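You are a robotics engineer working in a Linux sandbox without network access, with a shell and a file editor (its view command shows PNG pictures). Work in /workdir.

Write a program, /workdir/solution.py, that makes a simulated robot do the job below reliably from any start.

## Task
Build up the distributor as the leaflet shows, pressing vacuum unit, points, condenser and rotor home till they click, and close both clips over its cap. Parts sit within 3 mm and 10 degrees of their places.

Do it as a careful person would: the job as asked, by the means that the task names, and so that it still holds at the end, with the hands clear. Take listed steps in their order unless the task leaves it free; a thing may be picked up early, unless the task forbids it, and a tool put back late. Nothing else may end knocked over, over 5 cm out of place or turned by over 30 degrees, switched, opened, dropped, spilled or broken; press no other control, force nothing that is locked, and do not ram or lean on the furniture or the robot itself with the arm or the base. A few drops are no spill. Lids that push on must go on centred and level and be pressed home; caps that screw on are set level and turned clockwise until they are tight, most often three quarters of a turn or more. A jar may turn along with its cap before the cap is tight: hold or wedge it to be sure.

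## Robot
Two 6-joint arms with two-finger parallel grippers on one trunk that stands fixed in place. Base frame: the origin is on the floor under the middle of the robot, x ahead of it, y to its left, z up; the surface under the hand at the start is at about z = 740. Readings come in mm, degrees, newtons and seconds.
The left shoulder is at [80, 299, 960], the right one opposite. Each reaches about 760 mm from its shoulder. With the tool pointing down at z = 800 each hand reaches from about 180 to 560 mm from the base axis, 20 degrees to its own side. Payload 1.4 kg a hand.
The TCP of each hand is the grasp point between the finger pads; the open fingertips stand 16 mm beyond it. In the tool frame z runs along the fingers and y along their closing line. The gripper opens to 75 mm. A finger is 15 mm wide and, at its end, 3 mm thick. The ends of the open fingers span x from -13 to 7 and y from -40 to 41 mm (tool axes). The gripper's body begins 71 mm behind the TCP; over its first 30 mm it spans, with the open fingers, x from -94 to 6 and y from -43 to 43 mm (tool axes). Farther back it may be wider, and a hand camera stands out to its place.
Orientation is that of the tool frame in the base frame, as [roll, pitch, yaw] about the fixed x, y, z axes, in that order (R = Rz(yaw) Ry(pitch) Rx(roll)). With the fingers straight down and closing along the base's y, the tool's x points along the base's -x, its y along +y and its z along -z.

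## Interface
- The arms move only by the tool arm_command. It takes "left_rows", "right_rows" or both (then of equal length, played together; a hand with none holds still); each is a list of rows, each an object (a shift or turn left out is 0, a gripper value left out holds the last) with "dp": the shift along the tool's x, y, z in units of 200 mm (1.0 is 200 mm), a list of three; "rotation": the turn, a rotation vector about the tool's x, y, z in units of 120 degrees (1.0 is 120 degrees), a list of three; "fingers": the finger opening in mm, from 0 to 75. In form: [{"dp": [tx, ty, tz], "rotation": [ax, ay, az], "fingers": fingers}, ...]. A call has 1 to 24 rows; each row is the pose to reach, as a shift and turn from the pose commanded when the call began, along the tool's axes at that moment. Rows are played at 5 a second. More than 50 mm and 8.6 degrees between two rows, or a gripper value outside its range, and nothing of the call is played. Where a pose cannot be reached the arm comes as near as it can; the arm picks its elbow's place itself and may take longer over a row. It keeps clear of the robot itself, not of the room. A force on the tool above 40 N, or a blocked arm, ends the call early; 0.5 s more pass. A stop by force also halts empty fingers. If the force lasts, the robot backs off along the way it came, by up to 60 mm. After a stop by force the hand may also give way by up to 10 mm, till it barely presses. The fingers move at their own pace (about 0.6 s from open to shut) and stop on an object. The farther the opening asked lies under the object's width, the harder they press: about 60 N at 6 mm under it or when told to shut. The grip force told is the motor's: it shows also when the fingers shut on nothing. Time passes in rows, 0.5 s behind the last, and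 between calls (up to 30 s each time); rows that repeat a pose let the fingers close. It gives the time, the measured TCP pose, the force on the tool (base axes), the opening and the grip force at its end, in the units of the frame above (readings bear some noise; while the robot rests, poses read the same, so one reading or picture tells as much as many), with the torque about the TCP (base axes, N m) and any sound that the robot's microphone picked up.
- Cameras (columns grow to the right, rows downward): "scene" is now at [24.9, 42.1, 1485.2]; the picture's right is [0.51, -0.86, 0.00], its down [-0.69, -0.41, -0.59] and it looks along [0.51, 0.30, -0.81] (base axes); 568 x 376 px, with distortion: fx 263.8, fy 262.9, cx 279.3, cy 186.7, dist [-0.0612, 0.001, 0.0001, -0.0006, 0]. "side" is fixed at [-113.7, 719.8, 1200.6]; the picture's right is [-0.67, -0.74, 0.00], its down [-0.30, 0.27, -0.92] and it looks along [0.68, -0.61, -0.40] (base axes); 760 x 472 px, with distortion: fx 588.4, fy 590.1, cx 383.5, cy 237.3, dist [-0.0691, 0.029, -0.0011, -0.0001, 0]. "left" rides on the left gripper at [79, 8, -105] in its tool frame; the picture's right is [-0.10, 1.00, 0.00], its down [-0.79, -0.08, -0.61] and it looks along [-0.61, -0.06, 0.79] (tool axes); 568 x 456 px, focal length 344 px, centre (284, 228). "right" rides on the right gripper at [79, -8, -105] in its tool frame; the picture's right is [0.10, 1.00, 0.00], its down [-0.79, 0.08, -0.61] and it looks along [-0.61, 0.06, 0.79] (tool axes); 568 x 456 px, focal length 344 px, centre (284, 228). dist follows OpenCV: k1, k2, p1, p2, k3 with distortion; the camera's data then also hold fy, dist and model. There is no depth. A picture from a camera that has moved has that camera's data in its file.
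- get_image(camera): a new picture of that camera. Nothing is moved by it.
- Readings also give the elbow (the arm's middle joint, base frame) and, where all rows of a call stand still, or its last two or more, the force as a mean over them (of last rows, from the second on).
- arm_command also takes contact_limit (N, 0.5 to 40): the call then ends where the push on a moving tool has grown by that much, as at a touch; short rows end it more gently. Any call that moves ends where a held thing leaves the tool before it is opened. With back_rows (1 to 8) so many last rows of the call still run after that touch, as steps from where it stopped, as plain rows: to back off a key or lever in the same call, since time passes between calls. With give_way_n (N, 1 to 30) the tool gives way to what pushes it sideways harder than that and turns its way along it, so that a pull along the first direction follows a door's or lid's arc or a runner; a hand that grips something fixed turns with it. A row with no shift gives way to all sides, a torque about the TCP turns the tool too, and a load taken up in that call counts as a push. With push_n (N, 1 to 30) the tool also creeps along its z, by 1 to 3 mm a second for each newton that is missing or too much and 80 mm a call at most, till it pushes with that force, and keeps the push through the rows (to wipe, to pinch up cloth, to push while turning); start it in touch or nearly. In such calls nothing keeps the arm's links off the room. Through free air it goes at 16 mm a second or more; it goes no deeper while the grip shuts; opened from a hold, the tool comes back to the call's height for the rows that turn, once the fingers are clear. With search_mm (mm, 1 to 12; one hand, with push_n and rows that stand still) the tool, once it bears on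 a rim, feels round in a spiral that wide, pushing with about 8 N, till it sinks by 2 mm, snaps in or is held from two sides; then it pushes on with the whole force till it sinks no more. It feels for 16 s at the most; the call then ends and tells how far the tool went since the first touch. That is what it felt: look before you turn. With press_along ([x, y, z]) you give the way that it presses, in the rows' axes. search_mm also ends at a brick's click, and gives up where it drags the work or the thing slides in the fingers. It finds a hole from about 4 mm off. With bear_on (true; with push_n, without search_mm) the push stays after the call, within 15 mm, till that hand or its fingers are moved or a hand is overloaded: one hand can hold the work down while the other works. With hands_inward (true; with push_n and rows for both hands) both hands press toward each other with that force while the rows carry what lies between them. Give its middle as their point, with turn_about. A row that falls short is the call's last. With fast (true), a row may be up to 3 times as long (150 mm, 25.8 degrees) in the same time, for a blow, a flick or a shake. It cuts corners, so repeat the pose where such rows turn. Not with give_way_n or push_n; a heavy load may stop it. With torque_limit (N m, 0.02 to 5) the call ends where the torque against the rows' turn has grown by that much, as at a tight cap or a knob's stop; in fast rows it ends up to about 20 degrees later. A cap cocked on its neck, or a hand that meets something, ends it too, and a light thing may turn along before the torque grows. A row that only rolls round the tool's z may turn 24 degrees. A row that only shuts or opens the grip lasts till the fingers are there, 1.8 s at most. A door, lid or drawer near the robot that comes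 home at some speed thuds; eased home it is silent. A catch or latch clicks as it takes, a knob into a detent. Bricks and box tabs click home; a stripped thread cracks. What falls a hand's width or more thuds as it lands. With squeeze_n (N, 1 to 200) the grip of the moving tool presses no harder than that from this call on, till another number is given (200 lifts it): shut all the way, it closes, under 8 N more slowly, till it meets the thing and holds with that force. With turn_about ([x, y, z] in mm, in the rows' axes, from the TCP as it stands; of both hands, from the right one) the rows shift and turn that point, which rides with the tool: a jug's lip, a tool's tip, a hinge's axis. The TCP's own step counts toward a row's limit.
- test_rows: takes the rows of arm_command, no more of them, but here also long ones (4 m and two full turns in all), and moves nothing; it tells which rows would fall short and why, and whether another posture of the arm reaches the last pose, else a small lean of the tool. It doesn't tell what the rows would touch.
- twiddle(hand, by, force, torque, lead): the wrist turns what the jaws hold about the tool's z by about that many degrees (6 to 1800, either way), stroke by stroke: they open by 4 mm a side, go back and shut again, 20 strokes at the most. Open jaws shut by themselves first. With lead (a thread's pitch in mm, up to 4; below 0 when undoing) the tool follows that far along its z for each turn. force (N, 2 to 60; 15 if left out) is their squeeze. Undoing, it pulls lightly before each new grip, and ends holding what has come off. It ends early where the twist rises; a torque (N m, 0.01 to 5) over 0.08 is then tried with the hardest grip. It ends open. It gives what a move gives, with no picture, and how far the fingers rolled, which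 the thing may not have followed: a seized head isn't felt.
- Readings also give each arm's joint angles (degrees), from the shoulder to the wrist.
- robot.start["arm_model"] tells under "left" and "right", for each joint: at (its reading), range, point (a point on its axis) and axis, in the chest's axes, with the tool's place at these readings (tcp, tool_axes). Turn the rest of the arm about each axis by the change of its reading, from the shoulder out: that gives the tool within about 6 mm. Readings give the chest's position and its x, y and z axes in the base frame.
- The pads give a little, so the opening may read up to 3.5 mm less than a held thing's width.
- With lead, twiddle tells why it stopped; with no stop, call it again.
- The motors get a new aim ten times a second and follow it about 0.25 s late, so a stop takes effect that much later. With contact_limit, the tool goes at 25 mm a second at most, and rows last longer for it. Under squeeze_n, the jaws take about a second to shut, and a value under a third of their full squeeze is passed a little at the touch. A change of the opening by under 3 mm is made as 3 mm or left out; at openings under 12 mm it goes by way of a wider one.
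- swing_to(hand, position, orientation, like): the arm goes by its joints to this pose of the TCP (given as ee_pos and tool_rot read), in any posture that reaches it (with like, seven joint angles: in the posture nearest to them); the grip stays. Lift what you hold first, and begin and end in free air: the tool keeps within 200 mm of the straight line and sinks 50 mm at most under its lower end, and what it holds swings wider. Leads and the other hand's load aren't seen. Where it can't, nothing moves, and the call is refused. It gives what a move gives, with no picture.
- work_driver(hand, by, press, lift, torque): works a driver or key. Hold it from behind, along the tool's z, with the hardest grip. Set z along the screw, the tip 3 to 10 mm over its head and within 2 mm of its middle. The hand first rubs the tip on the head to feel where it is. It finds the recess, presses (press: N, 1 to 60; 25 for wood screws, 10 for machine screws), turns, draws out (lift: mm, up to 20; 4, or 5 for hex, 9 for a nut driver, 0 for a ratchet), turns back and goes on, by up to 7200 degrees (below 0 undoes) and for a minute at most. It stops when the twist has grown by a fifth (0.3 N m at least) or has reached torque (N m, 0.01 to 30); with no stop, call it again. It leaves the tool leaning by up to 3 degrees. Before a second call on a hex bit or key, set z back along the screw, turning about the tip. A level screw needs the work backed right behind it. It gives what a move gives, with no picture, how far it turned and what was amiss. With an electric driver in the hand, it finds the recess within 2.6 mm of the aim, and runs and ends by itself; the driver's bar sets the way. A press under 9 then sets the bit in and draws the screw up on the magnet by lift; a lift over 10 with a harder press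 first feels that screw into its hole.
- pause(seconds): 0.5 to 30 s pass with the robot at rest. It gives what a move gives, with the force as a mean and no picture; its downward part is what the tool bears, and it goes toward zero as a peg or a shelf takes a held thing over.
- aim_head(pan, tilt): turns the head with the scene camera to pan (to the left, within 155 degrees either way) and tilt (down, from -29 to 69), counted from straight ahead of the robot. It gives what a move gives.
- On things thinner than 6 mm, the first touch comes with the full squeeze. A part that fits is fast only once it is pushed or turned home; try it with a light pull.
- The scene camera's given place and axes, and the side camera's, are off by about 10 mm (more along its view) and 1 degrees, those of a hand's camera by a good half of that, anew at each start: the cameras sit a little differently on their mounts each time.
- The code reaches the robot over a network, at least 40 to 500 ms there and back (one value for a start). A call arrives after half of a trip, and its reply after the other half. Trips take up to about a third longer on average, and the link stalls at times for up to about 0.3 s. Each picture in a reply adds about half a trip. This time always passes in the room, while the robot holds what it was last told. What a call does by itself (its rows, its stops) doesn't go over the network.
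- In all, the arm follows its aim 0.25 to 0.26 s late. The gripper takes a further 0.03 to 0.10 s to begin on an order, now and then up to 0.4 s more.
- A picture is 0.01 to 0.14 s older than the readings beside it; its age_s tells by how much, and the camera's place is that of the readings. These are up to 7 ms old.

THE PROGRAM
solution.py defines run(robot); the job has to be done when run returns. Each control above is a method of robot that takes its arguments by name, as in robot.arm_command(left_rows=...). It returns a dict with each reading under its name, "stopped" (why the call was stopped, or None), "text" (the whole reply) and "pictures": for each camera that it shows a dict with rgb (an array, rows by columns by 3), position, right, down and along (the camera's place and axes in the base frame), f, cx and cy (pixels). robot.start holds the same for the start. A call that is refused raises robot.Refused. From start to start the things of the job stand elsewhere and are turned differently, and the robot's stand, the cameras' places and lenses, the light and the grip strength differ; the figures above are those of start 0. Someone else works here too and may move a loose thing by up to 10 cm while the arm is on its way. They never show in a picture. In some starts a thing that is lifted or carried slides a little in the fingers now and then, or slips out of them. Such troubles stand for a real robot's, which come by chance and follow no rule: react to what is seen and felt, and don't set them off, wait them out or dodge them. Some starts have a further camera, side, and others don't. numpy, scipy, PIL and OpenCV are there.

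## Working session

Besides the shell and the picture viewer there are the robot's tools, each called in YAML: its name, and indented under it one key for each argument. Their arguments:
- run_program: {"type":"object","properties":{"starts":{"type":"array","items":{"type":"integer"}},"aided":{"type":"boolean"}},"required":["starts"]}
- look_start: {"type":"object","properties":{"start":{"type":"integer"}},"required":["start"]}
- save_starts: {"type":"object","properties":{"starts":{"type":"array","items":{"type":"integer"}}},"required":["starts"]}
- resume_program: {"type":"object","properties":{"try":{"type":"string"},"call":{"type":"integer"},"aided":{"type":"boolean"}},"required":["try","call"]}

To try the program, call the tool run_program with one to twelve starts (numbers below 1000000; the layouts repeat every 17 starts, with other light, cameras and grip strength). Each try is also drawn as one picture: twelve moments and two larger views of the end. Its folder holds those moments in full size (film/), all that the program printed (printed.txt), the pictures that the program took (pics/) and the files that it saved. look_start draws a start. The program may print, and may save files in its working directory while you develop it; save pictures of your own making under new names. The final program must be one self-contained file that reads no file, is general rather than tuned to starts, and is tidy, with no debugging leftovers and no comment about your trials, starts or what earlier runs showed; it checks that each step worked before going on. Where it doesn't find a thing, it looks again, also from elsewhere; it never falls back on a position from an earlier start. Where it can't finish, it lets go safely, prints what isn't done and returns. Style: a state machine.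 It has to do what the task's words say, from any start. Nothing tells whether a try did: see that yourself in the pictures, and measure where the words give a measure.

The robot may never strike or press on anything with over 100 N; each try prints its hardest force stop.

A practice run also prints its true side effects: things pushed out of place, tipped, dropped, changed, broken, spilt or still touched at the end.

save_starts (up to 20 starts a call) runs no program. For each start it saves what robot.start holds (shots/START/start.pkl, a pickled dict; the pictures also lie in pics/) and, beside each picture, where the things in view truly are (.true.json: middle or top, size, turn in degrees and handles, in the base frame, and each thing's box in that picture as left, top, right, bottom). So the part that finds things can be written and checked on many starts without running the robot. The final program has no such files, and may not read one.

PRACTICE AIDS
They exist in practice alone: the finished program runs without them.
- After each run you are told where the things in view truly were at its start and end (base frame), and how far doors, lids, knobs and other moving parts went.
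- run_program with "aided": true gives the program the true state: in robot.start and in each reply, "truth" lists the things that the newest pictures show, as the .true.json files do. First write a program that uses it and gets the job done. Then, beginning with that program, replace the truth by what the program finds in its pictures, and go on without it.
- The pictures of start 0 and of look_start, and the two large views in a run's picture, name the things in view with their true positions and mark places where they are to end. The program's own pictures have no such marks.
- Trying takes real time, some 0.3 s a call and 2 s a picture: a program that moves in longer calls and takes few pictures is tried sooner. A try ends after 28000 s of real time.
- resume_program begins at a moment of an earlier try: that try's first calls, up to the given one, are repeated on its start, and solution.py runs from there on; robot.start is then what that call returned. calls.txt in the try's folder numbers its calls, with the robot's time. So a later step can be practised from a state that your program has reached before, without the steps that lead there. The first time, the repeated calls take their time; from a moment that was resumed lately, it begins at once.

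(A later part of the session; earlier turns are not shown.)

```bash
cd /workdir && cat src/e_world.py; cat sim.py
```

```text
# ----------------------------------------------------------------------------------------------
# The map: where things are and how the arms err, adjusted to everything seen so far
# ----------------------------------------------------------------------------------------------

VIEW_NOISE = np.array([0.35, 0.35, 0.35, 0.1, 0.1, 0.1])
FIT_NOISE = np.array([0.1, 0.1, 0.1, 0.15, 0.15, 0.15])
MOUNT_SPREAD = np.array([5, 5, 5, 0.6, 0.6, 0.6])
SLIP_SPREAD = np.array([4, 0.7, 4, 4, 12, 6])
SNUG_SPREAD = np.array([0.4, 0.4, 0.2, 0.25, 0.25, 2.5])
ASKEW_SPREAD = np.array([2, 2, 3, 3, 3, 6])
GRID_PACE = 3.0
GRID = np.stack(np.meshgrid(np.arange(150, 850, GRID_PACE), np.arange(-720, 720, GRID_PACE), [TABLE]), axis=-1)[:, :, 0]


def doubt_about(frame, point, spread):
    """The covariance of a frame's step from spreads along and about the base's axes at a point."""
    turn = adjoint(inv(frame) @ pose(at=point)) * spread
    return turn @ turn.T


def resting_doubt(kind, frame, place, turn):
    """The covariance of a thing that lies on the bench somewhere near a frame."""
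    height, tilt = (0.2, 0.15) if kind.axis is None else (2, 5)
    doubt = doubt_about(frame, carry(frame, kind.mesh.middle), [place, place, height, tilt, tilt, turn])
    if kind is SHAFT:
        doubt[5, 5] += 15 ** 2
    return doubt


class Thing:
    """A thing at one place. Once it is moved, a new one stands for it."""

    def __init__(self, kind, frame, doubt=None):
        self.kind, self.frame = kind, frame
        self.anchor(np.eye(6) if doubt is None else doubt)

    def anchor(self, doubt):
        self.prior, self.doubt = self.frame, doubt

    @property
    def middle(self):
        return carry(self.frame, self.kind.mesh.middle)

    @property
    def aloft(self):
        return carry(self.frame, self.kind.mesh.points)[:, 2].min() > TABLE + 15


def near_place(kind, place, spread):
    return Thing(kind, place, doubt_about(place, place[:3, 3], spread))


class View:
    """A picture by an arm's camera, and the things that were measured in it."""

    def __init__(self, arm, picture):
        self.arm, self.picture, self.sightings, self.noise = arm, picture, [], np.zeros(6)
        joints = arm.joints
        taken = nominal_joints(arm.side, picture.frame @ inv(nominal_mount(arm.side)))
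        self.joints = joints if taken is None or np.abs(taken - joints).max() > 0.5 else (joints + taken + arm.slack) / 2
        self.hand, self.cover = hand_mesh(arm.opening), None

    @property
    def camera(self):
        return self.arm.tool_at(self.joints) @ self.arm.mount @ step_pose(self.noise)

    def shows(self, points):
        """The pixels of points, and whether they are uncovered and near enough to be made out."""
        seen = carry(inv(self.camera), points)
        pixels = self.picture.project(seen)
        near = (seen[..., 2] > 50) & (np.linalg.norm(seen, axis=-1) < 560)
        return pixels, near & self.picture.holds(pixels) & (sample(self.cover, pixels) == 0)


class World:
    def __init__(self, arms):
        self.arms, self.things, self.marks, self.views = arms, [], [], []
        self.mounts = {arm: [] for arm in arms}
        self.covariance = np.diag(np.tile(ERRORS_SPREAD, 2) ** 2)

    def find(self, kind):
        return [thing for thing in self.things if thing.kind is kind]

    def columns(self, item):
        if item in self.arms:
            return 21 * self.arms.index(item) + np.arange(21)
        return 42 + 6 * self.marks.index(item) + np.arange(6)

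    def adjust(self, rounds=1):
        """Improves the arms' errors and the places of the things by least squares."""
        for _ in range(rounds):
            size = 42 + 6 * len(self.marks)
            normal, pull, solved = np.zeros((size, size)), np.zeros(size), []
            for arm in self.arms:
                columns = self.columns(arm)
                normal[columns, columns] = 1 / ERRORS_SPREAD ** 2
                pull[columns] = (ERRORS_MEAN - arm.errors) / ERRORS_SPREAD ** 2
            for mark in self.marks:
                columns, trust = self.columns(mark), np.linalg.inv(mark.doubt)
                normal[np.ix_(columns, columns)] = trust
                pull[columns] = -trust @ step_between(mark.prior, mark.frame)
            for view in self.views:
                columns, slopes, miss, noise = self.equations(view)
                trust = np.linalg.inv(np.eye(len(miss)) + noise @ noise.T)
                if view is not self.views[-1]:
                    trust /= 1 + miss @ trust @ miss / (6 * len(miss))
                normal[np.ix_(columns, columns)] += slopes.T @ trust @ slopes
                pull[columns] += slopes.T @ trust @ miss
                solved = columns, slopes, miss, noise.T @ trust
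            self.covariance = np.linalg.inv(normal)
            step = self.covariance @ pull
            for arm in self.arms:
                arm.errors = arm.errors + step[self.columns(arm)]
            for mark in self.marks:
                mark.frame = mark.frame @ step_pose(step[self.columns(mark)])
            columns, slopes, miss, gain = solved
            self.views[-1].noise = VIEW_NOISE * (gain @ (miss - slopes @ step[columns]))

    def equations(self, view):
        camera, by_errors = view.arm.camera_slopes(view.joints)
        count = len(view.sightings)
        columns, slopes = [self.columns(view.arm)], np.zeros((6 * count, 21 + 6 * count))
        miss, noise = np.zeros(6 * count), np.zeros((6 * count, 6))
        for index, (mark, seen, beyond, weight) in enumerate(view.sightings):
            rows, expected = slice(6 * index, 6 * index + 6), inv(camera) @ mark.frame
            by_camera = -weight @ adjoint(inv(expected))
            slopes[rows, :21], slopes[rows, 21 + 6 * index:27 + 6 * index] = by_camera @ by_errors, weight
            miss[rows], noise[rows] = weight @ (step_between(expected, seen) + beyond), by_camera * VIEW_NOISE
            columns.append(self.columns(mark))
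        return np.concatenate(columns), slopes, miss, noise

    def record(self, view, thing, fit):
        """Adds what a fit tells to the map."""
        if thing not in self.marks:
            self.marks.append(thing)
        if view not in self.views:
            self.views.append(view)
        grip = np.linalg.inv(np.linalg.inv(fit.grip + 1e-6 * np.eye(6)) + np.diag(FIT_NOISE ** 2))
        if thing.kind is VACUUM:
            grip[3], grip[:, 3] = 0, 0
        values, vectors = np.linalg.eigh(grip)
        view.sightings.append((thing, fit.frame, fit.held_back(), (vectors * np.sqrt(np.maximum(values, 0))).T))
        self.adjust(3 if len(self.views) < 14 else 1)
        if view is self.views[-1]:
            view.arm.tweak = view.arm.mount @ step_pose(view.noise) @ inv(view.arm.mount)

    def slopes_to(self, arm, joints, thing):
        """How the pose that a camera sees of a thing changes with each unknown of the map."""
        camera, by_errors = arm.camera_slopes(joints)
        slopes = np.zeros((6, len(self.covariance)))
        slopes[:, self.columns(arm)] = -adjoint(inv(thing.frame) @ camera) @ by_errors
        if thing in self.marks:
            slopes[:, self.columns(thing)] = np.eye(6)
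        return slopes

    def doubt(self, view, thing):
        """The covariance of a thing's pose as the view's camera has it."""
        slopes = self.slopes_to(view.arm, view.joints, thing)
        noise = adjoint(inv(thing.frame) @ view.camera) * VIEW_NOISE
        return slopes @ self.covariance @ slopes.T + noise @ noise.T + (0 if thing in self.marks else thing.doubt)

    def screens(self, view, kind, frame, leave_out=None):
        """The hand and the things that may cover a thing in the view or stand behind it."""
        back = inv(view.camera)
        line = carry(back @ frame, kind.mesh.middle)
        bodies = [(view.hand, inv(view.arm.mount))]
        if view.arm.load not in (None, leave_out):
            bodies.append((view.arm.load.kind.mesh, inv(view.arm.mount) @ view.arm.load.frame))
        for other in self.things:
            middle = carry(back, other.middle)
            apart = angle_between(line, middle) * DEG
            if other is not leave_out and apart < 1.1 * (kind.mesh.radius / norm(line)
                                                         + other.kind.mesh.radius / norm(middle)):
                bodies.append((other.kind.mesh, back @ other.frame))
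        return bodies

    def fit(self, view, thing):
        """A fit of the thing that starts where the view ought to show it, or None if it cannot."""
        frame = inv(view.camera) @ thing.frame
        middle = carry(frame, thing.kind.mesh.middle)
        margin = 0.6 * thing.kind.mesh.radius * view.picture.focal / max(middle[2], 1)
        if middle[2] < 50 or not view.picture.holds(view.picture.project(middle), -margin):
            return None
        return Fit(view.picture, thing.kind.mesh, frame, 2 * self.doubt(view, thing),
                   self.screens(view, thing.kind, thing.frame, thing))

    def measure(self, view, thing):
        """The fit of a thing that a view shows about where it ought to be, or None."""
        fit = self.fit(view, thing)
        return fit if fit and fit.slide().shown >= 0.12 and fit.settle().plausible else None

    def track(self, view, thing):
        """Measures a known thing in a view and tells whether it was seen there."""
        fit = self.measure(view, thing)
        if fit:
            self.record(view, thing, fit)
        return fit is not None

    def track_seated(self, view, old, place):
        """Replaces a thing by what a view shows of it, if anything: snug in its place or clearly askew."""
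        self.things.remove(old)
        things = [near_place(old.kind, place, spread) for spread in (SNUG_SPREAD, ASKEW_SPREAD)]
        snug, askew = (self.measure(view, thing) for thing in things)
        thing, fit = (things[1], askew) if askew and (not snug or askew.beats(snug)) else (things[0], snug)
        self.things.append(thing if fit else old)
        if fit:
            self.record(view, thing, fit)
        return self.things[-1]

    def track_load(self, view, *guesses):
        """Measures how the load sits in the fingers, or has slipped there, and tells whether it was seen."""
        arm, load = view.arm, view.arm.load
        back, others = inv(arm.mount), self.screens(view, load.kind, arm.tool @ load.frame, load)
        fit = Fit(view.picture, load.kind.mesh, back @ load.prior, load.doubt, others)
        fit.frame = back @ load.frame
        wide = doubt_about(load.frame, np.zeros(3), SLIP_SPREAD)
        slipped = max((Fit(view.picture, load.kind.mesh, back @ frame, wide, others).slide().settle()
                       for frame in (load.frame, *guesses)), key=lambda fit: fit.score)
        fit = slipped if slipped.beats(fit.settle()) else fit
        if fit.plausible:
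            load.frame = arm.mount @ fit.frame
            if fit is slipped:
                load.anchor(load.doubt + wide / 4)
        self.noted(view, fit)
        return fit.plausible

    def noted(self, view, fit):
        pass

    def find_again(self, view, old):
        """Replaces a thing by what a view shows of it at its place or nearby, if anything."""
        if old.aloft and self.track(view, old):
            return old
        kind = old.kind
        self.things.remove(old)
        same = not old.aloft and self.fit(view, Thing(kind, old.frame, resting_doubt(kind, old.frame, 3, 5)))
        same = same and same.slide().settle()
        fits = [self.identify(view, kind, old.middle, kind.rests)]
        if not any(fit and fit.convincing for fit in [same] + fits):
            self.cover(view)
            near = np.linalg.norm(GRID - old.middle, axis=2) < 140
            fits += [self.identify(view, kind, point, kind.rests) for point in self.spots(view, kind, near)]
        best = max((fit for fit in fits if fit and fit.convincing), key=lambda fit: fit.score, default=None)
        if same and same.plausible and (best is None or same.score > best.score - 0.04):
            best = same
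        return best and self.add(view, kind, best)

    def orient(self, view, cap):
        """Replaces the cap by one that is turned as its lugs show, or returns None if they are not clear."""
        frame, supports = inv(view.camera) @ cap.frame, []
        others = [(BARE_CAP, frame)] + self.screens(view, CAP, cap.frame, cap)
        for turn in (0, 60, 120):
            outline = Outline(view.picture, LUGS, frame @ pose(rz(turn)), others, 1.5)
            if len(outline.pixels) < 8:
                return None
            _, trust = match_edges(*edge_peaks(view.picture, outline, 3), np.zeros(len(outline.pixels)), 1)
            supports.append(trust @ outline.length / (outline.length.sum() + 10))
        if max(supports) < max(0.3, np.median(supports) + 0.17):
            return None
        frame = cap.frame @ pose(rz(60 * np.argmax(supports)))
        self.things.remove(cap)
        self.things.append(Thing(CAP, frame, resting_doubt(CAP, frame, 2, 2)))
        return self.things[-1]

    def measure_mount(self, view):
        """Learns how the camera sits on the hand from where it shows the fingers."""
        arm, found = view.arm, self.mounts[view.arm]
        nominal = nominal_mount(arm.side)
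        turn = adjoint(nominal) * MOUNT_SPREAD
        fit = FingerFit(view.picture, view.hand, inv(nominal), turn @ turn.T).slide().settle()
        if fit.support > 0.4:
            found.append(step_between(nominal, inv(fit.frame)))
            arm.mount = nominal @ step_pose(np.median(found, axis=0))

    def cover(self, view):
        """Marks what the hand and the known things take up in a view."""
        back, picture = inv(view.camera), view.picture
        cover = np.zeros(picture.size[::-1], np.uint8)
        for mesh, frame in [(view.hand, inv(view.arm.mount))] + [(t.kind.mesh, back @ t.frame) for t in self.things]:
            corners = carry(frame, mesh.points)[mesh.faces]
            for triangle in np.rint(picture.project(corners[corners[:, :, 2].min(axis=1) > 5])).astype(np.int32):
                cv2.fillConvexPoly(cover, triangle, 1)
        view.cover = cv2.dilate(cover, np.ones((5, 5), np.uint8))

    def place_leaflet(self, views):
        """Finds the leaflet behind the housing by the rim of its paper."""
        self.things = [thing for thing in self.things if thing.kind is not LEAFLET]
        rim = [((0, y, 0), (0, 0, 1)) for y in np.linspace(-200, 200, 21)]
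        rim += [((0, 210 * side, z), (0, -side, 0)) for z in np.linspace(10, 130, 8) for side in (-1, 1)]
        points = np.array([np.add(point, np.multiply(inward, step)) for step in (5, -5) for point, inward in rim])
        signs, housing = np.repeat([1, -1], len(rim)), self.find(HOUSING)[0].frame
        shifts = np.array([(x, y, 0) for x in range(90, 230, 4) for y in range(-100, 101, 5)]) @ housing[:3, :3].T
        frames = [housing @ pose(rz(turn)) for turn in np.arange(-9, 9.1, 1.5)]
        scores = np.zeros((len(frames), len(shifts)))
        for view in views:
            self.cover(view)
            for score, frame in zip(scores, frames):
                pixels, free = view.shows(carry(frame, points @ ry(27).T) + shifts[:, None])
                paper = np.maximum(view.picture.evidence(pixels, PAPER), 0) * free
                score += paper @ signs
        turn, place = np.unravel_index(scores.argmax(), scores.shape)
        self.things.append(Thing(LEAFLET, shift(*shifts[place]) @ frames[turn]))

    @staticmethod
    def spots(view, kind, region):
        """The points in a region of the grid where the colours hint at a kind of thing, best first."""
        points, size = GRID + carry(kind.rests[0], kind.mesh.middle), kind.mesh.radius / GRID_PACE
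        pixels, free = view.shows(points)
        hints = np.maximum(view.picture.evidence(pixels, kind.key), 0) * (free & region)
        hints = cv2.GaussianBlur(hints.astype(np.float32), (0, 0), 0.45 * size)
        peaks = (hints == cv2.dilate(hints, np.ones((2 * int(size) + 1,) * 2, np.uint8))) & (hints > 0.12)
        return points[peaks][np.argsort(-hints[peaks])][:4]

    def identify(self, view, kind, spot, rests):
        """The best fit of a kind of thing that lies at a spot in one of these ways, or None."""
        tries, eye = [], view.camera[:3, 3]
        for rest in rests:
            height = carry(rest, kind.mesh.middle)[2] + TABLE
            x, y, _ = spot + (eye - spot) * (height - spot[2]) / (eye[2] - spot[2])
            for turn in range(0, kind.period if rest[2, 2] > 0.99 else 360, 120 if kind in (PLATE, CAP) else 22):
                frame = pose(rz(turn), (x, y, TABLE)) @ rest
                fit = self.fit(view, Thing(kind, frame, resting_doubt(kind, frame, 0.15 * kind.mesh.radius + 3, 10)))
                if fit and fit.slide().colour > 0.2 and fit.shown > 0.3:
                    tries.append(fit)
        if kind is HOUSING:
            tries = [fit for fit in tries if (view.camera @ fit.frame)[:2, 0] @ spot[:2] > 0]
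        tries = [fit.settle((3, 2, 1.3)) for fit in sorted(tries, key=lambda fit: -fit.colour)[:4]]
        return self.best_turn(kind, max(tries, key=lambda fit: fit.score)) if tries else None

    @staticmethod
    def best_turn(kind, fit):
        """Tries the turns about its axis that make a thing look nearly the same."""
        if fit.support < 0.2:
            return fit
        tries = [fit.turned(turn).settle((2, 1.3)) for turn in range(kind.lookalike, kind.period, kind.lookalike)]
        return max([fit] + tries, key=lambda fit: fit.score).settle((1.1, 0.8))

    def add(self, view, kind, fit):
        """Puts a thing that was found on the bench into the map."""
        frame = kind.lying_near(view.camera @ fit.frame)
        self.things.append(Thing(kind, frame, resting_doubt(kind, frame, 30, 20)))
        self.record(view, self.things[-1], fit)
        return self.things[-1]
from maps import *
def finished(job):
    w=job.world
    for t in job.loose: w.things.remove(t)
    for i,seat in enumerate(SEATS):
        if i!=4: t=Thing(seat.kind,job.base_frame(seat)@seat.frames[0]); w.things.append(t); job.seated.append(t)
    job.step=len(SEATS)
def clips(job):
    out=[]
    for side in (1,-1):
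        try: a,rot=job.plan_clip(side)
        except Setback: out.append('clip NONE'); continue
        z=-rot[:,2]; way=job.clip_way(side,rot); J=a.joints_for(way[-1]); st=a.strain(-25*side*job.housing.frame[:3,1],carry(way[-1],FINGERTIP),J)
        sw=heading(z)-90; ln=angle_between(z,UP); roll=heading((inv(pose(rz(sw)@rx(-ln)))[:3,:3]@rot@DOWN)[:,0])
        out.append(f'clip{a.name[0].upper()} sw{sw:.0f} ln{ln:.0f} roll{roll:.0f} ramp{math.degrees(math.asin((FINGER_FACES@rot[2]).max())):.0f} strain{np.abs(st).max():.0f} room{joint_room(J+st):.0f}')
    return out
if __name__=='__main__':
  only=sys.argv[1]=='clips'
  for s in map(int,sys.argv[1+only:]):
    job=survey_of(s); w=job.world; out=[]; T=time.time()
    if only: finished(job)
    while True:
        job.oriented=w.find(CAP)[0] if w.find(CAP) else None
        try: st=job.choose().__name__
        except Setback as e: out.append(f'FAIL {e}'); break
        if st=='close_clip': out+=clips(job) if only else []; break
        if st!='approach': out.append(st); break
        m=job.move; part=m.part
        tl=lambda F:f"{angle_between((F@m.grasp.tool)[:3,2],-UP)*np.sign((F@m.grasp.tool)[2,0]*-1):.0f}"
        room=things_gap(job.others(part),part.frame@m.grasp.tool,m.grasp.opening)
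        out.append(f"{part.kind.name[:4]}:{m.arm.name[0].upper()}{tl(part.frame)}/{tl(m.goal)}"+('' if m.grasp in GRASPS[part.kind] else '*')+(f'r{room:.0f}' if room<6 else '')+(f'({m.cost:.0f})' if m.final else f'SHOVE{(inv(job.housing.frame)@m.goal-inv(job.housing.frame)@part.frame)[:2,3].round()}' if m.shoved else '>')+('' if raised(m.arm,job.grasp_pose(0),HOVER) is not None else 'NOHOVER'))
        w.things.remove(part); part=Thing(part.kind,m.goal if m.final else part.kind.lying_near(m.goal)); w.things.append(part)
        if m.final:
            job.step+=1; job.tries=0
            if job.step!=5: job.seated.append(part)
        if job.tries>7: out.append('LOOP'); break
    print(s,f'{time.time()-T:.0f}s',' '.join(out),flush=True)
```

```bash
cd /workdir && cat src/c_fit.py src/z_dev.py; cat maps.py ck.py g1.py
```

```text
# ----------------------------------------------------------------------------------------------
# Fitting meshes to pictures
# ----------------------------------------------------------------------------------------------


# Colours against the bench's wood, as logarithms: red over green, blue over green, brightness.
# Each row has a material, its share of that material, the mean and the spread.
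SHADES = [
    (BENCH, 0.66, -0.00, 0.02, -0.04, 0.028, 0.039, 0.121),
    (BENCH, 0.34, 0.04, -0.03, -0.34, 0.028, 0.039, 0.229),
    (ALLOY, 0.78, -0.12, 0.20, 0.01, 0.028, 0.039, 0.269),
    (ALLOY, 0.22, -0.01, 0.04, -0.33, 0.028, 0.046, 0.156),
    (BLUE, 0.58, -0.25, 0.42, -0.51, 0.032, 0.039, 0.285),
    (BLUE, 0.42, -0.25, 0.40, -0.70, 0.163, 0.182, 0.460),
    (STEEL, 0.52, -0.11, 0.21, -0.02, 0.028, 0.039, 0.317),
    (STEEL, 0.29, 0.04, -0.04, -0.45, 0.028, 0.039, 0.194),
    (STEEL, 0.19, -0.03, 0.09, -0.32, 0.028, 0.048, 0.304),
    (STEEL, 0.15, 0.00, 0.08, -1.30, 0.060, 0.080, 0.400),
    (DARK, 0.58, -0.16, 0.26, -0.64, 0.030, 0.039, 0.316),
    (DARK, 0.42, -0.01, 0.06, -1.11, 0.054, 0.088, 0.398),
    (BRASS, 0.43, 0.13, -0.37, -0.55, 0.042, 0.058, 0.160),
    (BRASS, 0.35, 0.04, -0.21, -0.30, 0.043, 0.069, 0.167),
    (BRASS, 0.23, -0.05, -0.05, 0.12, 0.028, 0.077, 0.176),
    (RED, 1.00, 0.54, 0.04, -0.50, 0.190, 0.066, 0.313),
    (ORANGE, 0.60, 0.23, -0.14, -0.23, 0.113, 0.124, 0.198),
    (ORANGE, 0.40, 0.49, -0.32, -0.84, 0.047, 0.068, 0.153),
    (MAROON, 0.69, 0.26, -0.00, -1.07, 0.055, 0.078, 0.208),
    (MAROON, 0.31, 0.09, 0.13, -0.66, 0.083, 0.063, 0.311),
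    (BLACK, 0.53, -0.14, 0.25, -1.37, 0.050, 0.053, 0.549),
    (BLACK, 0.47, 0.02, 0.03, -0.86, 0.044, 0.080, 0.481),
    (BEECH, 0.67, 0.08, -0.15, -0.41, 0.040, 0.082, 0.199),
    (BEECH, 0.33, 0.07, -0.16, -0.09, 0.043, 0.085, 0.183),
    (PAPER, 1.00, -0.15, 0.30, 0.24, 0.030, 0.039, 0.121),
]
SHADE_LOW, SHADE_STEP, SHADE_COUNT = np.array([-0.8, -0.9, -2.8]), np.array([0.03, 0.035, 0.1]), (64, 64, 36)


def evidence_table():
    """For each colour and material: from -1 where the colour speaks against it to 1 where for it."""
    colours = SHADE_LOW + SHADE_STEP * np.indices(SHADE_COUNT).reshape(3, -1).T
    density = np.full((len(colours), PAPER + 1), 0.01)
    for material, share, *numbers in SHADES:
        mean, spread = np.reshape(numbers, (2, 3))
        density[:, material] += share / spread.prod() / (1 + np.sum(((colours - mean) / spread) ** 2, axis=1) / 8) ** 5.5
    odds = density / np.maximum(density[:, :1], density.max(axis=1, keepdims=True) / 12)
    odds[:, BENCH] = density[:, BENCH] / density[:, 1:].max(axis=1)
    return np.clip(np.log(odds) / 2, -1, 1).astype(np.float32)


EVIDENCE = evidence_table()


class Picture:
    """A hand camera's picture with its gradients and colours."""

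    def __init__(self, data):
        rgb = np.asarray(data["rgb"], np.uint8)
        self.focal, self.centre = float(data["f"]), np.array([data["cx"], data["cy"]], float) - 0.5
        self.size = np.array(rgb.shape[1::-1])
        axes = np.array([data["right"], data["down"], data["along"]]).T
        self.frame = pose(Rotation.from_matrix(axes).as_matrix(), data["position"])
        self.rgb = cv2.GaussianBlur(rgb.astype(np.float32), (0, 0), 0.6)
        self.dx = cv2.Scharr(self.rgb, cv2.CV_32F, 1, 0, scale=1 / 32)
        self.dy = cv2.Scharr(self.rgb, cv2.CV_32F, 0, 1, scale=1 / 32)
        self.shades = np.clip(np.rint((self.colours() - SHADE_LOW) / SHADE_STEP), 0, np.array(SHADE_COUNT) - 1)
        self.shades = np.ravel_multi_index(self.shades.astype(int).transpose(2, 0, 1), SHADE_COUNT).astype(np.int32)

    def colours(self):
        some = self.rgb[::4, ::4].reshape(-1, 3) + 1
        red, blue = some[:, 0] / some[:, 1], some[:, 2] / some[:, 1]
        wood = some[(red > 1.05) & (red < 1.45) & (blue > 0.5) & (blue < 0.88) & (some[:, 1] > 60)]
        usual = np.array([180, 150, 105])
        logs = np.log(self.rgb * (usual / np.median(np.vstack([wood, usual]), axis=0)) + 8) - np.log(usual + 8)
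        return logs @ np.array([[1, 0, 1 / 3], [-1, -1, 1 / 3], [0, 1, 1 / 3]])

    def evidence(self, pixels, materials):
        """How much the colours at the pixels speak for the materials."""
        x, y = np.moveaxis(np.clip(np.rint(pixels), 0, self.size - 1).astype(int), -1, 0)
        return EVIDENCE[self.shades[y, x], materials]

    def project(self, points):
        """Pixels of points in the camera's axes."""
        return points[..., :2] / np.maximum(points[..., 2:], 1.0) * self.focal + self.centre

    def rays(self, pixels):
        flat = (np.asarray(pixels, float) - self.centre) / self.focal
        return np.concatenate([flat, np.ones_like(flat[..., :1])], axis=-1)

    def holds(self, pixels, border=3):
        return np.all((pixels >= border) & (pixels <= self.size - 1 - border), axis=-1)

    def edge_strength(self, pixels, normals):
        """How clearly an edge runs through the pixels (n x m x 2) across the normals (n x 2)."""
        dx, dy = sample(self.dx, pixels), sample(self.dy, pixels)
        nx, ny = normals[:, 0, None, None], normals[:, 1, None, None]
        across = np.sqrt(np.mean((dx * nx + dy * ny) ** 2, axis=2))
        along = np.sqrt(np.mean((dx * ny - dy * nx) ** 2, axis=2))
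        level = sample(self.rgb, pixels).mean(axis=2)
        return np.maximum(across - along, 0) / (0.035 * level + 2.5)


def sample(image, pixels):
    pixels = np.asarray(pixels, np.float32)
    return cv2.remap(image, pixels[..., 0], pixels[..., 1], cv2.INTER_LINEAR, borderMode=cv2.BORDER_REPLICATE)


class Scenery:
    """The triangles that face a camera, ready to be hit by its rays."""

    def __init__(self, picture, bodies):
        corners, normals, owner, material = [], [], [], []
        for index, (mesh, frame) in enumerate(bodies):
            triangles = carry(frame, mesh.points)[mesh.faces]
            turned = mesh.normals @ frame[:3, :3].T
            keep = (np.sum(turned * triangles[:, 0], axis=1) < -1e-3) & (triangles[:, :, 2].min(axis=1) > 5)
            corners.append(triangles[keep])
            normals.append(turned[keep])
            material.append(mesh.material[keep])
            owner.append(np.full(keep.sum(), index))
        corners, normals = np.vstack(corners), np.vstack(normals)
        self.picture = picture
        self.normals = np.vstack([normals, np.zeros(3)])
        self.owner, self.material = np.concatenate(owner + [[-1]]), np.concatenate(material + [[-1]])
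        pixels = picture.project(corners)
        self.low, self.high = pixels.min(axis=1), pixels.max(axis=1)
        self.walls = np.cross(np.roll(corners, -1, axis=1), corners)
        self.nearness = normals / np.sum(normals * corners[:, 0], axis=1, keepdims=True)

    def hit(self, pixels):
        """The nearest triangle at each pixel (-1 for none), its depth, and whether the first body is there."""
        face, depth, first = np.full(len(pixels), -1), np.full(len(pixels), 1e5), np.zeros(len(pixels), bool)
        rays = self.picture.rays(pixels)
        tiles = np.floor(pixels / 48).astype(int) @ [1, 1000]
        for tile in np.unique(tiles):
            these = np.nonzero(tiles == tile)[0]
            near = np.nonzero(np.all((self.high >= pixels[these].min(axis=0))
                                     & (self.low <= pixels[these].max(axis=0)), axis=1))[0]
            if len(near):
                ray = rays[these]
                inside = (ray @ self.walls[near, 0].T >= 0) & (ray @ self.walls[near, 1].T >= 0)
                nearness = (ray @ self.nearness[near].T) * (inside & (ray @ self.walls[near, 2].T >= 0))
                best = nearness.max(axis=1)
                face[these] = np.where(best > 0, near[nearness.argmax(axis=1)], -1)
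                depth[these] = 1 / np.maximum(best, 1e-5)
                first[these] = np.any(nearness[:, self.owner[near] == 0] > 0, axis=1)
        return face, depth, first


class Outline:
    """Points on the edges of a mesh that a picture ought to show."""

    def __init__(self, picture, mesh, frame, others=(), spacing=3.0):
        points = carry(frame, mesh.points)
        facing = np.sum(mesh.normals @ frame[:3, :3].T * points[mesh.faces[:, 0]], axis=1) < 0
        fronts = facing[mesh.edge_faces].sum(axis=1)
        edges = mesh.edges[(fronts == 1) | (mesh.sharp & (fronts == 2))]
        edges = edges[points[edges, 2].min(axis=1) > 20]
        span = picture.project(points[edges[:, 1]]) - picture.project(points[edges[:, 0]])
        length = np.linalg.norm(span, axis=1) + 1e-9
        count = np.clip(np.ceil(length / spacing), 1, 200).astype(int)
        which = np.repeat(np.arange(len(edges)), count)
        share = ((np.arange(len(which)) - (np.cumsum(count) - count)[which] + 0.5) / count[which])[:, None]
        local = mesh.points[edges[which, 0]] * (1 - share) + mesh.points[edges[which, 1]] * share
        seen = carry(frame, local)
        pixels = picture.project(seen)
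        normals = (span[:, ::-1] * [1, -1] / length[:, None])[which]
        scenery = Scenery(picture, [(mesh, frame), *others])
        face, depth, _ = scenery.hit(np.vstack([pixels, pixels + 0.4 * normals, pixels - 0.4 * normals]))
        (_, one, two), (middle, first, second) = face.reshape(3, -1), depth.reshape(3, -1)
        differ = ((scenery.material[one] != scenery.material[two]) | (np.abs(first - second) > 4)
                  | (np.sum(scenery.normals[one] * scenery.normals[two], axis=1) < cos(25)))
        own = (scenery.owner[one] == 0) | (scenery.owner[two] == 0)
        keep = differ & own & (middle > seen[:, 2] - 0.3) & picture.holds(pixels)
        self.local, self.pixels, self.normals = local[keep], pixels[keep], normals[keep]
        self.length = (length / count)[which][keep]
        self.sides = np.stack([scenery.material[one], scenery.material[two]], 1)[keep]


def pixel_slopes(picture, frame, local, normals):
    """How far edge points move across their edges for each of the six numbers of a step."""
    seen = carry(frame, local)
    across = np.column_stack([normals, -np.sum(normals * seen[:, :2], axis=1) / seen[:, 2]])
    across = (across * picture.focal / seen[:, 2:]) @ frame[:3, :3]
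    return np.hstack([across, np.cross(local, across) * DEG])


def edge_peaks(picture, outline, reach):
    """The places and clearness of the edges that lie across each outline point."""
    offsets = np.arange(-reach - 0.5, reach + 0.75, 0.5)
    strength = picture.edge_strength(outline.pixels[:, None] + offsets[None, :, None] * outline.normals[:, None],
                                     outline.normals)
    strength = cv2.GaussianBlur(strength, (3, 1), 0)
    before, here, after = strength[:, :-2], strength[:, 1:-1], strength[:, 2:]
    peak = (here > before) & (here >= after)
    places = offsets[1:-1] + 0.25 * (after - before) / np.maximum(2 * here - before - after, 1e-6) * peak
    return places, peak * here ** 2 / (here ** 2 + 0.6)


def match_edges(places, clearness, moved, width):
    """Each point's distance to its likeliest edge and the trust in that edge."""
    odds = clearness * np.exp(-0.5 * ((places - moved[:, None]) / width) ** 2)
    total = odds.sum(axis=1) + 1e-9
    return (odds * places).sum(axis=1) / total - moved, total / (total + 0.35)


class Painting:
    """The materials that a picture ought to show on a mesh, and the bench close round it."""

    def __init__(self, picture, mesh, frame, others=(), count=500):
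        corners = picture.project(carry(frame, mesh.points))
        low, high = corners.min(axis=0), corners.max(axis=0)
        pace = max(math.sqrt(np.prod(high - low) / count), 1.0)
        grid = np.stack(np.meshgrid(*[np.arange(a - 2 * pace, b + 2 * pace, pace)
                                      for a, b in zip(low, high)]), axis=-1)
        pixels = grid.reshape(-1, 2)
        scenery = Scenery(picture, [(mesh, frame), *others])
        face, _, whole = scenery.hit(pixels)
        own, inside = scenery.owner[face] == 0, picture.holds(pixels, 0)
        near = cv2.dilate(own.reshape(grid.shape[:2]).astype(np.uint8), np.ones((5, 5), np.uint8)).ravel() > 0
        keep = inside & (own | (near & (face < 0)))
        self.pixels, self.own = pixels[keep], own[keep]
        self.materials = np.where(own, scenery.material[face], BENCH)[keep]
        self.shown = self.own.sum() / max(whole.sum(), 1)

    def agreement(self, picture, offsets=np.zeros((1, 2))):
        """How well the picture's colours agree, at most 1, with the painting moved by each offset."""
        weights = np.where(self.own, 0.65 / max(self.own.sum(), 1), 0.35 / max((~self.own).sum(), 1))
        return picture.evidence(self.pixels + offsets[:, None], self.materials) @ weights / max(weights.sum(), 0.1)


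class Fit:
    """A mesh laid on a picture, starting from a guess in the camera's axes and its covariance."""

    def __init__(self, picture, mesh, guess, doubt, others=()):
        self.picture, self.mesh, self.guess, self.doubt, self.others = picture, mesh, guess, doubt, others
        self.frame, self.grip, self.support, self.colour, self.shown = guess, np.zeros((6, 6)), 0.0, -1.0, 0.0

    @property
    def score(self):
        return self.support + 0.5 * self.colour

    @property
    def plausible(self):
        return self.support > 0.3 and self.score > 0.44

    @property
    def convincing(self):
        return self.support > 0.36 and self.score > 0.68 and self.shown > 0.7

    def beats(self, other):
        """Whether this fit is clearly better than another and clearly elsewhere."""
        apart = np.linalg.norm(carry(self.frame - other.frame, self.mesh.points), axis=1).max()
        return self.score > other.score + 0.04 and (apart > 1.5 or not other.plausible)

    def slide(self):
        """Moves the mesh across the picture to where the colours agree best."""
        slopes = pixel_slopes(self.picture, self.frame, np.tile(self.mesh.middle, (2, 1)), np.eye(2))
        spread = slopes @ self.doubt @ slopes.T + 0.1 * np.eye(2)
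        reach = np.minimum(3 * np.sqrt(np.diag(spread)), 70)
        painting = Painting(self.picture, self.mesh, self.frame, self.others)
        best = np.zeros(2)
        for span in (reach, reach / 6):
            offsets = best + np.stack(np.meshgrid(*np.linspace(-span, span, 15).T), axis=-1).reshape(-1, 2)
            agreement = painting.agreement(self.picture, offsets)
            index = np.argmax(agreement - 0.004 * np.sum(offsets @ np.linalg.inv(spread) * offsets, axis=1))
            best, self.colour, self.shown = offsets[index], float(agreement[index]), painting.shown
        self.frame = self.frame @ step_pose(self.doubt @ slopes.T @ np.linalg.solve(spread, best))
        return self

    def turned(self, angle):
        """A new fit that starts from this one, turned about the mesh's z."""
        turn = pose(rz(angle))
        back = adjoint(inv(turn))
        fit = Fit(self.picture, self.mesh, self.guess @ turn, back @ self.doubt @ back.T, self.others)
< truncated lines 275-298 >
...places, clearness, slopes @ step, width)
                weighted = slopes.T * (trust * outline.length / (10 * width ** 2))
                self.grip = weighted @ slopes
                step += np.linalg.solve(self.grip + prior, weighted @ miss - prior @ (step + so_far))
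            self.frame = self.frame @ step_pose(step)
            self.support = float(trust @ outline.length / outline.length.sum())
        painting = Painting(self.picture, self.mesh, self.frame, self.others)
        self.colour, self.shown = float(painting.agreement(self.picture)[0]), painting.shown
        return self


class FingerFit(Fit):
    """The fingers laid on the picture of their own camera, by their dark silhouette."""

    def outline(self):
        outline = Outline(self.picture, self.mesh, self.frame, spacing=4)
        keep = (outline.sides.min(axis=1) < 0) & (outline.local[:, 2] > -46)
        vars(outline).update({name: values[keep] for name, values in vars(outline).items()})
        return outline

    def slide(self):
        outline = self.outline()
        outward = (np.where(outline.sides[:, :1] < 0, 2.5, -2.5) * outline.normals)[:, None]
        shifts = np.array(list(itertools.product(np.arange(-15, 15.1, 1.5), repeat=3)))
        pixels = self.picture.project(carry(self.frame, outline.local[:, None] + shifts))
        light = np.log(self.picture.rgb.mean(axis=2) + 8)
        contrast = np.clip(sample(light, pixels + outward) - sample(light, pixels - outward), -0.3, 0.5)
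        self.frame = self.frame @ shift(*shifts[contrast.mean(axis=0).argmax()])
        return self


# ---------------------------------------------------------------- development only
import pickle, sys, os, time, collections
np.set_printoptions(precision=2, suppress=True, linewidth=200)
LOG = open('log.txt', 'w', buffering=1)
DEV = dict(calls=0, pics=0, truth={}, t=0.0)
def note(*a): print(f"[{DEV['calls']} t{DEV['t']:.0f} p{DEV['pics']}]", *[np.round(x, 2) if isinstance(x, (float, np.ndarray)) else x for x in a], file=LOG)
class Tap:
    def __init__(s, robot): s.r = robot; s.start = robot.start; s.Refused = robot.Refused; s.f = open('tape.pkl', 'wb'); pickle.dump(('start', {}, dict(robot.start)), s.f)
    def __getattr__(s, name):
        def f(**k):
            r = getattr(s.r, name)(**k); DEV['calls'] += 1; DEV['t'] = r.get('t', DEV['t']); DEV['pics'] += name == 'get_image'
            pickle.dump((name, k, {a: b for a, b in r.items() if a != 'pictures' or name == 'get_image'}), s.f); s.f.flush()
            if 'truth' in r: DEV['truth'] = r['truth']
            if name == 'get_image': DEV['rgb'] = r['pictures'][k['camera']]['rgb']
            if name != 'get_image':
                extra = [l for l in r['text'].split('\n') if not l.startswith(('left', 'right', 't:', 'chest', 'head'))]
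                if r['stopped'] or r.get('heard') or 'out of reach' in r['text']: note('TEXT', r['stopped'], r.get('heard'), [l for l in extra if 'reach' in l], [l for l in r['text'].split('\n') if 'out of reach' in l])
            return r
        return f
_pinit = Picture.__init__
def pinit(s, d): _pinit(s, d); s.raw = d['rgb']; s.no = DEV['pics']; s.call = DEV['calls']
Picture.__init__ = pinit
os.makedirs('fits', exist_ok=True); FITS = open('fits.pkl', 'wb')
def shot(fit, label, size=220):
    pic = fit.picture; u = pic.project(carry(fit.frame, fit.mesh.points)); c = (u.min(0) + u.max(0)) / 2; h = (u.max(0) - u.min(0)).max() / 2 * 1.3 + 8; z = size / (2 * h)
    M = np.array([[-z, 0, size / 2 + z * c[0]], [0, -z, size / 2 + z * c[1]]]); im = cv2.warpAffine(np.ascontiguousarray(pic.raw[:, :, ::-1]), M, (size, size), flags=cv2.INTER_CUBIC)
    for p in fit.outline().pixels[::1 if z > 1.5 else 2]: cv2.circle(im, tuple(np.round((M @ [*p, 1]) * 8).astype(int)), 3, (0, 0, 255), -1, cv2.LINE_AA, 3)
    for k, t in enumerate((f'p{pic.no} {label}', f'{fit.support:.2f} {fit.colour:.2f} {fit.shown:.2f}')):
        cv2.putText(im, t, (2, 12 + 13 * k), 0, .42, (0, 0, 0), 3); cv2.putText(im, t, (2, 12 + 13 * k), 0, .42, (0, 255, 255), 1)
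    nm = lambda m: next((k.name for k in KINDS.values() if k.mesh is m), None) or float(m.points[1, 1] * 2 - 4)
    pickle.dump(dict(pic=pic.no, call=pic.call, kind=nm(fit.mesh), frame=fit.frame, others=[(nm(m), f) for m, f in fit.others], label=label, support=fit.support, colour=fit.colour, shown=fit.shown), FITS); FITS.flush()
    DEV['n'] = DEV.get('n', 0) + 1; cv2.imwrite(f"fits/{DEV['n']:03d}_p{pic.no:03d}_{label.replace(' ', '_')}.png", im)
_record = World.record
def record(s, view, thing, fit):
    before = step_between(inv(view.camera) @ thing.frame, fit.frame); _record(s, view, thing, fit); shot(fit, thing.kind.name[:6])
    note('  saw', view.arm.name[0], thing.kind.name, f'{fit.support:.2f} {fit.colour:.2f} {fit.shown:.2f}', 'at', thing.middle, 'miss', before, 'noise', view.noise, view.arm.slack[0])
World.record = record

def noted(s, view, fit):
    shot(fit, 'held'); L = view.arm.load; F = view.arm.mount @ fit.frame
    note('  held', L.kind.name, f'{fit.support:.2f} {fit.colour:.2f} {fit.shown:.2f}', 'vs prior', step_between(np.eye(4), F @ inv(L.prior)), 'open', view.arm.opening)
World.noted = noted
def truth_of(kind):
    KN = {WEIGHT: 'advance weight', PLATE: 'breaker plate', POINTS: 'breaker points', CONDENSER: 'condenser', CAP: 'distributor cap', SHAFT: 'distributor shaft', ROTOR: 'rotor', VACUUM: 'vacuum unit', CLIP: 'spring clip'}
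    T = DEV['truth']; T = T.get('things', []) if isinstance(T, dict) else T
    return [(t['centre'], t.get('yaw'), t.get('tilt')) for t in T if KN[kind] in t['name']]
def miss_of(s): a = s.move.arm; return s.base_frame(s.seat)[:3, :3].T @ (a.tool @ a.load.frame - s.goal)[:3, 3]
_sight = Job.sight
def sight(s):
    _sight(s); a = s.move.arm
    note('  SIGHT miss', miss_of(s), 'rot', step_between(s.goal, a.tool @ a.load.frame)[3:].round(1), 'F', a.force, 'truth', truth_of(s.seat.kind))
Job.sight = sight
_bear = Arm.bear
def bear(s, stages, point):
    try: _bear(s, stages, point)
    finally: note('  push', round(norm(stages[0][1])), 'miss', (s.tool - s.tool_at(stages[0][0]) @ s.tweak)[:3, 3].round(1), 'F', s.force, 'clicks', s.link.clicks)
Arm.bear = bear
_wiggle = Job.wiggle
def wiggle(s, *a):
    b = miss_of(s); _wiggle(s, *a); note('  wiggle', b.round(1), '->', miss_of(s).round(1), 'F', s.move.arm.force)
Job.wiggle = wiggle
_glide = Arm.glide
def glide(s, goal, *a, **k):
    _glide(s, goal, *a, **k); note('    glide', (s.tool - goal)[:3, 3].round(1), 'lag', (s.aim - s.joints - s.burden()).round(1))
Arm.glide = glide
KINDS = {k.name: k for k in globals().values() if isinstance(k, Kind)}
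def freeze(o, memo):
    import copy
    if id(o) in memo: return memo[id(o)]
    if isinstance(o, Kind): return ('@kind', o.name)
    if isinstance(o, (Tap, Picture, Mesh)): return None
    if isinstance(o, np.ndarray): return None if o.dtype == np.uint8 and o.size > 50000 else o
    if isinstance(o, collections.Counter): return ('@counter', dict(o))
    if isinstance(o, list): r = memo[id(o)] = []; r += [freeze(x, memo) for x in o]; return r
    if isinstance(o, tuple): return tuple(freeze(x, memo) for x in o)
    if isinstance(o, dict): return ('@dict', [(freeze(k, memo), freeze(v, memo)) for k, v in o.items()])
    if globals().get(type(o).__name__) is type(o):
        r = memo[id(o)] = {'@class': type(o).__name__}; r.update({k: freeze(v, memo) for k, v in vars(o).items() if k not in ('readings', 'robot')}); return r
    return o
def thaw(o, memo):
    if id(o) in memo: return memo[id(o)]
    if isinstance(o, list): r = memo[id(o)] = []; r += [thaw(x, memo) for x in o]; return r
    if isinstance(o, tuple):
        if len(o) == 2 and isinstance(o[0], str) and o[0].startswith('@'):
            return KINDS[o[1]] if o[0] == '@kind' else collections.Counter(o[1]) if o[0] == '@counter' else {thaw(k, memo): thaw(v, memo) for k, v in o[1]}
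        return tuple(thaw(x, memo) for x in o)
    if isinstance(o, dict):
        r = memo[id(o)] = object.__new__(globals()[o['@class']]); vars(r).update({k: thaw(v, memo) for k, v in o.items() if k != '@class'}); return r
    return o
os.makedirs('ck', exist_ok=True)
def checkpoint(job, state):
    rd = {k: v for k, v in job.link.readings.items() if k != 'pictures'}
    pickle.dump((freeze(job, {}), state.__name__, {k: DEV[k] for k in ('calls', 'pics')}, rd), open(f"ck/{DEV['calls']}.pkl", 'wb'))
def restore(robot, run, call):
    import glob
    frozen, name, dev, rd = pickle.load(open((glob.glob(f'/workdir/runs/{run}/ck/{call}.pkl') or glob.glob(f'/workdir/runs/{run}*/ck/{call}.pkl'))[0], 'rb')); DEV.update(dev)
    job = thaw(frozen, {}); job.link.robot = robot; job.link.readings = rd
    for k, v in vars(Job(type('R', (), dict(start=rd)))).items(): vars(job).setdefault(k, v)
    for a in job.arms:
        for k, v in vars(Arm(job.link, a.name)).items(): vars(a).setdefault(k, v)
    if job.move: vars(job.move).setdefault('part', job.part); vars(job.move.grasp).setdefault('shifted', False); vars(job.move).setdefault('shoved', False)
    return job, getattr(job, {'approach': 'choose', 'close_clips': 'choose'}.get(name, name))
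def describe(job, state):
    m = job.move; txt = ''
    if state.__name__ in ('approach', 'line_up', 'set_down') and m:
        tl = lambda F: round(angle_between((F @ m.grasp.tool)[:3, 2], -UP) * -np.sign((F @ m.grasp.tool)[2, 0]))
        txt = f"{job.part.kind.name} {m.arm.name} tilt {tl(job.part.frame)}/{tl(m.goal)} w{m.grasp.width} cost {m.cost:.1f} final {m.final} firm {m.grasp.firm} shoved {m.shoved} from {job.part.middle} to {m.goal[:3, 3]}"
    note('STATE', state.__name__, txt)

def gallery(job, n=5):
    """extra close views of the assembly"""
    used = []
    def worth(arm, joints):
        cam = arm.tool_at(joints) @ arm.mount; d = unit(cam[:3, 3] - point)
        return min([angle_between(d, u) for u in used] + [50]) / 8
    for k in range(n):
        point = carry(job.housing.frame, (-25 if job.step == 1 else 0, 0, 65 if job.step < 3 else 90))
        v = job.look_at(point, 175 if k % 2 == 0 else 210, None, worth) or job.look_at(point, 240, None, worth)
        if v:
            used.append(unit(v.camera[:3, 3] - point))
            for t in [job.housing] + job.seated: job.world.track(v, t)

_track = World.track
def track(s, view, thing):
    ok = _track(s, view, thing)
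    if not ok:
        fit = s.fit(view, thing)
        if fit and fit.slide().shown >= 0.12: fit.settle(); note('  NOT SEEN', thing.kind.name, f'{fit.support:.2f} {fit.colour:.2f} {fit.shown:.2f}'); shot(fit, 'not')
    return ok
World.track = track
from ck import *
import json
os.chdir('/workdir')
KN={'advance weight':WEIGHT,'breaker plate':PLATE,'breaker points':POINTS,'condenser':CONDENSER,'distributor cap':CAP,'distributor shaft':SHAFT,'rotor':ROTOR,'vacuum unit':VACUUM}
def layout(s):
    th={}
    for f in glob.glob(f'shots/{s}/pics/*.true.json'):
        for t in json.load(open(f))['things']: th[t['name'],tuple(t['centre'])]=t
    return list(th.values())
def survey_of(s):
    d=glob.glob(f'runs/03[56]_start{s}')[0]; call=os.listdir(d+'/ck'); call=max(int(c[:-4]) for c in call)
    return load(d[5:],call)
if __name__=='__main__':
  for s in range(17):
    job=survey_of(s); L=layout(s)
    l=[np.array(t['pivot']) for t in L if t['name']=='left spring clip'][0]; r=[np.array(t['pivot']) for t in L if t['name']=='right spring clip'][0]
    H=pose(rz(heading(l-r)-90),(*((l+r)/2)[:2],TABLE)); A=H@inv(job.housing.frame); out=[]
    for t in job.world.things:
        loc=carry(inv(job.housing.frame),t.middle)
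        if t.kind in KN.values():
            c=[x for x in L if KN.get(x['name']) is t.kind]
            e=min([norm((carry(A,t.middle)-x['centre'])[:2]) for x in c],default=-1)
            out.append(f"{t.kind.name[:4]}({loc[0]:.0f},{loc[1]:.0f}){e:.0f}")
        elif t.kind is BLOCK: out.append(f"blk({loc[0]:.0f},{loc[1]:.0f})")
        elif t.kind is LEAFLET:
            loc=inv(job.housing.frame)@t.frame; lf=[x for x in L if 'leaflet' in x['name']]
            out.append(f"leaf({loc[0,3]:.0f},{loc[1,3]:.0f},{heading(loc[:,0]):.0f})"+''.join(f"[{carry(inv(H),x['centre'])[:2].round()}]" for x in lf[:1]))
    print(s,'H err',(job.housing.frame-H)[:2,3].round(),round(heading(A[:,0]),1),' '.join(out))
"""load a checkpoint offline: from ck import *; job=load(RUN,CALL)"""
import os,sys,glob
os.makedirs('/tmp/off',exist_ok=True); _cwd=os.getcwd(); os.chdir('/tmp/off')
for _f in sorted(glob.glob('/workdir/src/[a-h]_*.py'))+['/workdir/src/z_dev.py']: exec(compile(open(_f).read(),_f,'exec'),globals())
LOG=sys.stdout
def load(run,call): return restore(None,run,call)[0]
def tape(run):
    f=open(sorted(glob.glob(f'/workdir/runs/{run}*/tape.pkl'),key=len)[0],'rb'); out=[]
    while True:
        try: out.append(pickle.load(f))
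        except EOFError: return out
# g1.py RUN kind [from to] [size] [outline]: large crops of the recorded fits
import sys,pickle,glob
from ck import *
os.chdir('/workdir')
from viz import tile
def fits(run):
    f=open(sorted(glob.glob(f'/workdir/runs/{run}*/fits.pkl'),key=len)[0],'rb'); out=[]
    while True:
        try: out.append(pickle.load(f))
        except EOFError: return out
def pics(run):
    T=tape(run); ims=[r['pictures'][k['camera']] for n,k,r in T if n=='get_image']
    F=fits(run); first=None
    import re
    L=open(sorted(glob.glob(f'/workdir/runs/{run}*/log.txt'),key=len)[0]).readline(); first=int(re.search(r' p(\d+)\]',L).group(1))
    return {first+1+i:p for i,p in enumerate(ims)}
def mesh_of(n): return KINDS[n].mesh if isinstance(n,str) else hand_mesh(n)
def big(d,P,size=400,margin=1.5,outline=True):
    pic=Picture(P[d['pic']]); m=mesh_of(d['kind']); u=pic.project(carry(d['frame'],m.points)); c=(u.min(0)+u.max(0))/2; h=(u.max(0)-u.min(0)).max()/2*margin+4; z=size/(2*h)
    M=np.array([[-z,0,size/2+z*c[0]],[0,-z,size/2+z*c[1]]]); im=cv2.warpAffine(np.ascontiguousarray(pic.raw[:,:,::-1]),M,(size,size),flags=cv2.INTER_CUBIC)
    if outline:
        for p in Outline(pic,m,d['frame'],[(mesh_of(n),f) for n,f in d['others']],2).pixels: cv2.circle(im,tuple(np.round((M@[*p,1])*8).astype(int)),6,(0,255,0),-1,cv2.LINE_AA,3)
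    cv2.putText(im,f"p{d['pic']}",(2,14),0,.5,(0,0,0),3); cv2.putText(im,f"p{d['pic']}",(2,14),0,.5,(0,255,255),1)
    return im
if __name__=='__main__':
    run,kind=sys.argv[1:3]; nos=eval(sys.argv[3]); size=int(sys.argv[4]); ol=int(sys.argv[5]); P=pics(run)
    ds={d['pic']:d for d in fits(run) if d['kind']==kind and d['pic'] in nos}
    cv2.imwrite('v/a.png',tile([big(d,P,size,float(sys.argv[6]) if len(sys.argv)>6 else 1.5,ol) for d in ds.values()],max(1,1500//size)))
def readings(run):
    import re
    first=int(re.search(r' p(\d+)\]',open(sorted(glob.glob(f'/workdir/runs/{run}*/log.txt'),key=len)[0]).readline()).group(1)); out={}
    for n,k,r in tape(run):
        if n=='get_image': first+=1; out[first]=(last,k['camera'])
        elif 'left_tool_rot' in r: last=r
    return out
```

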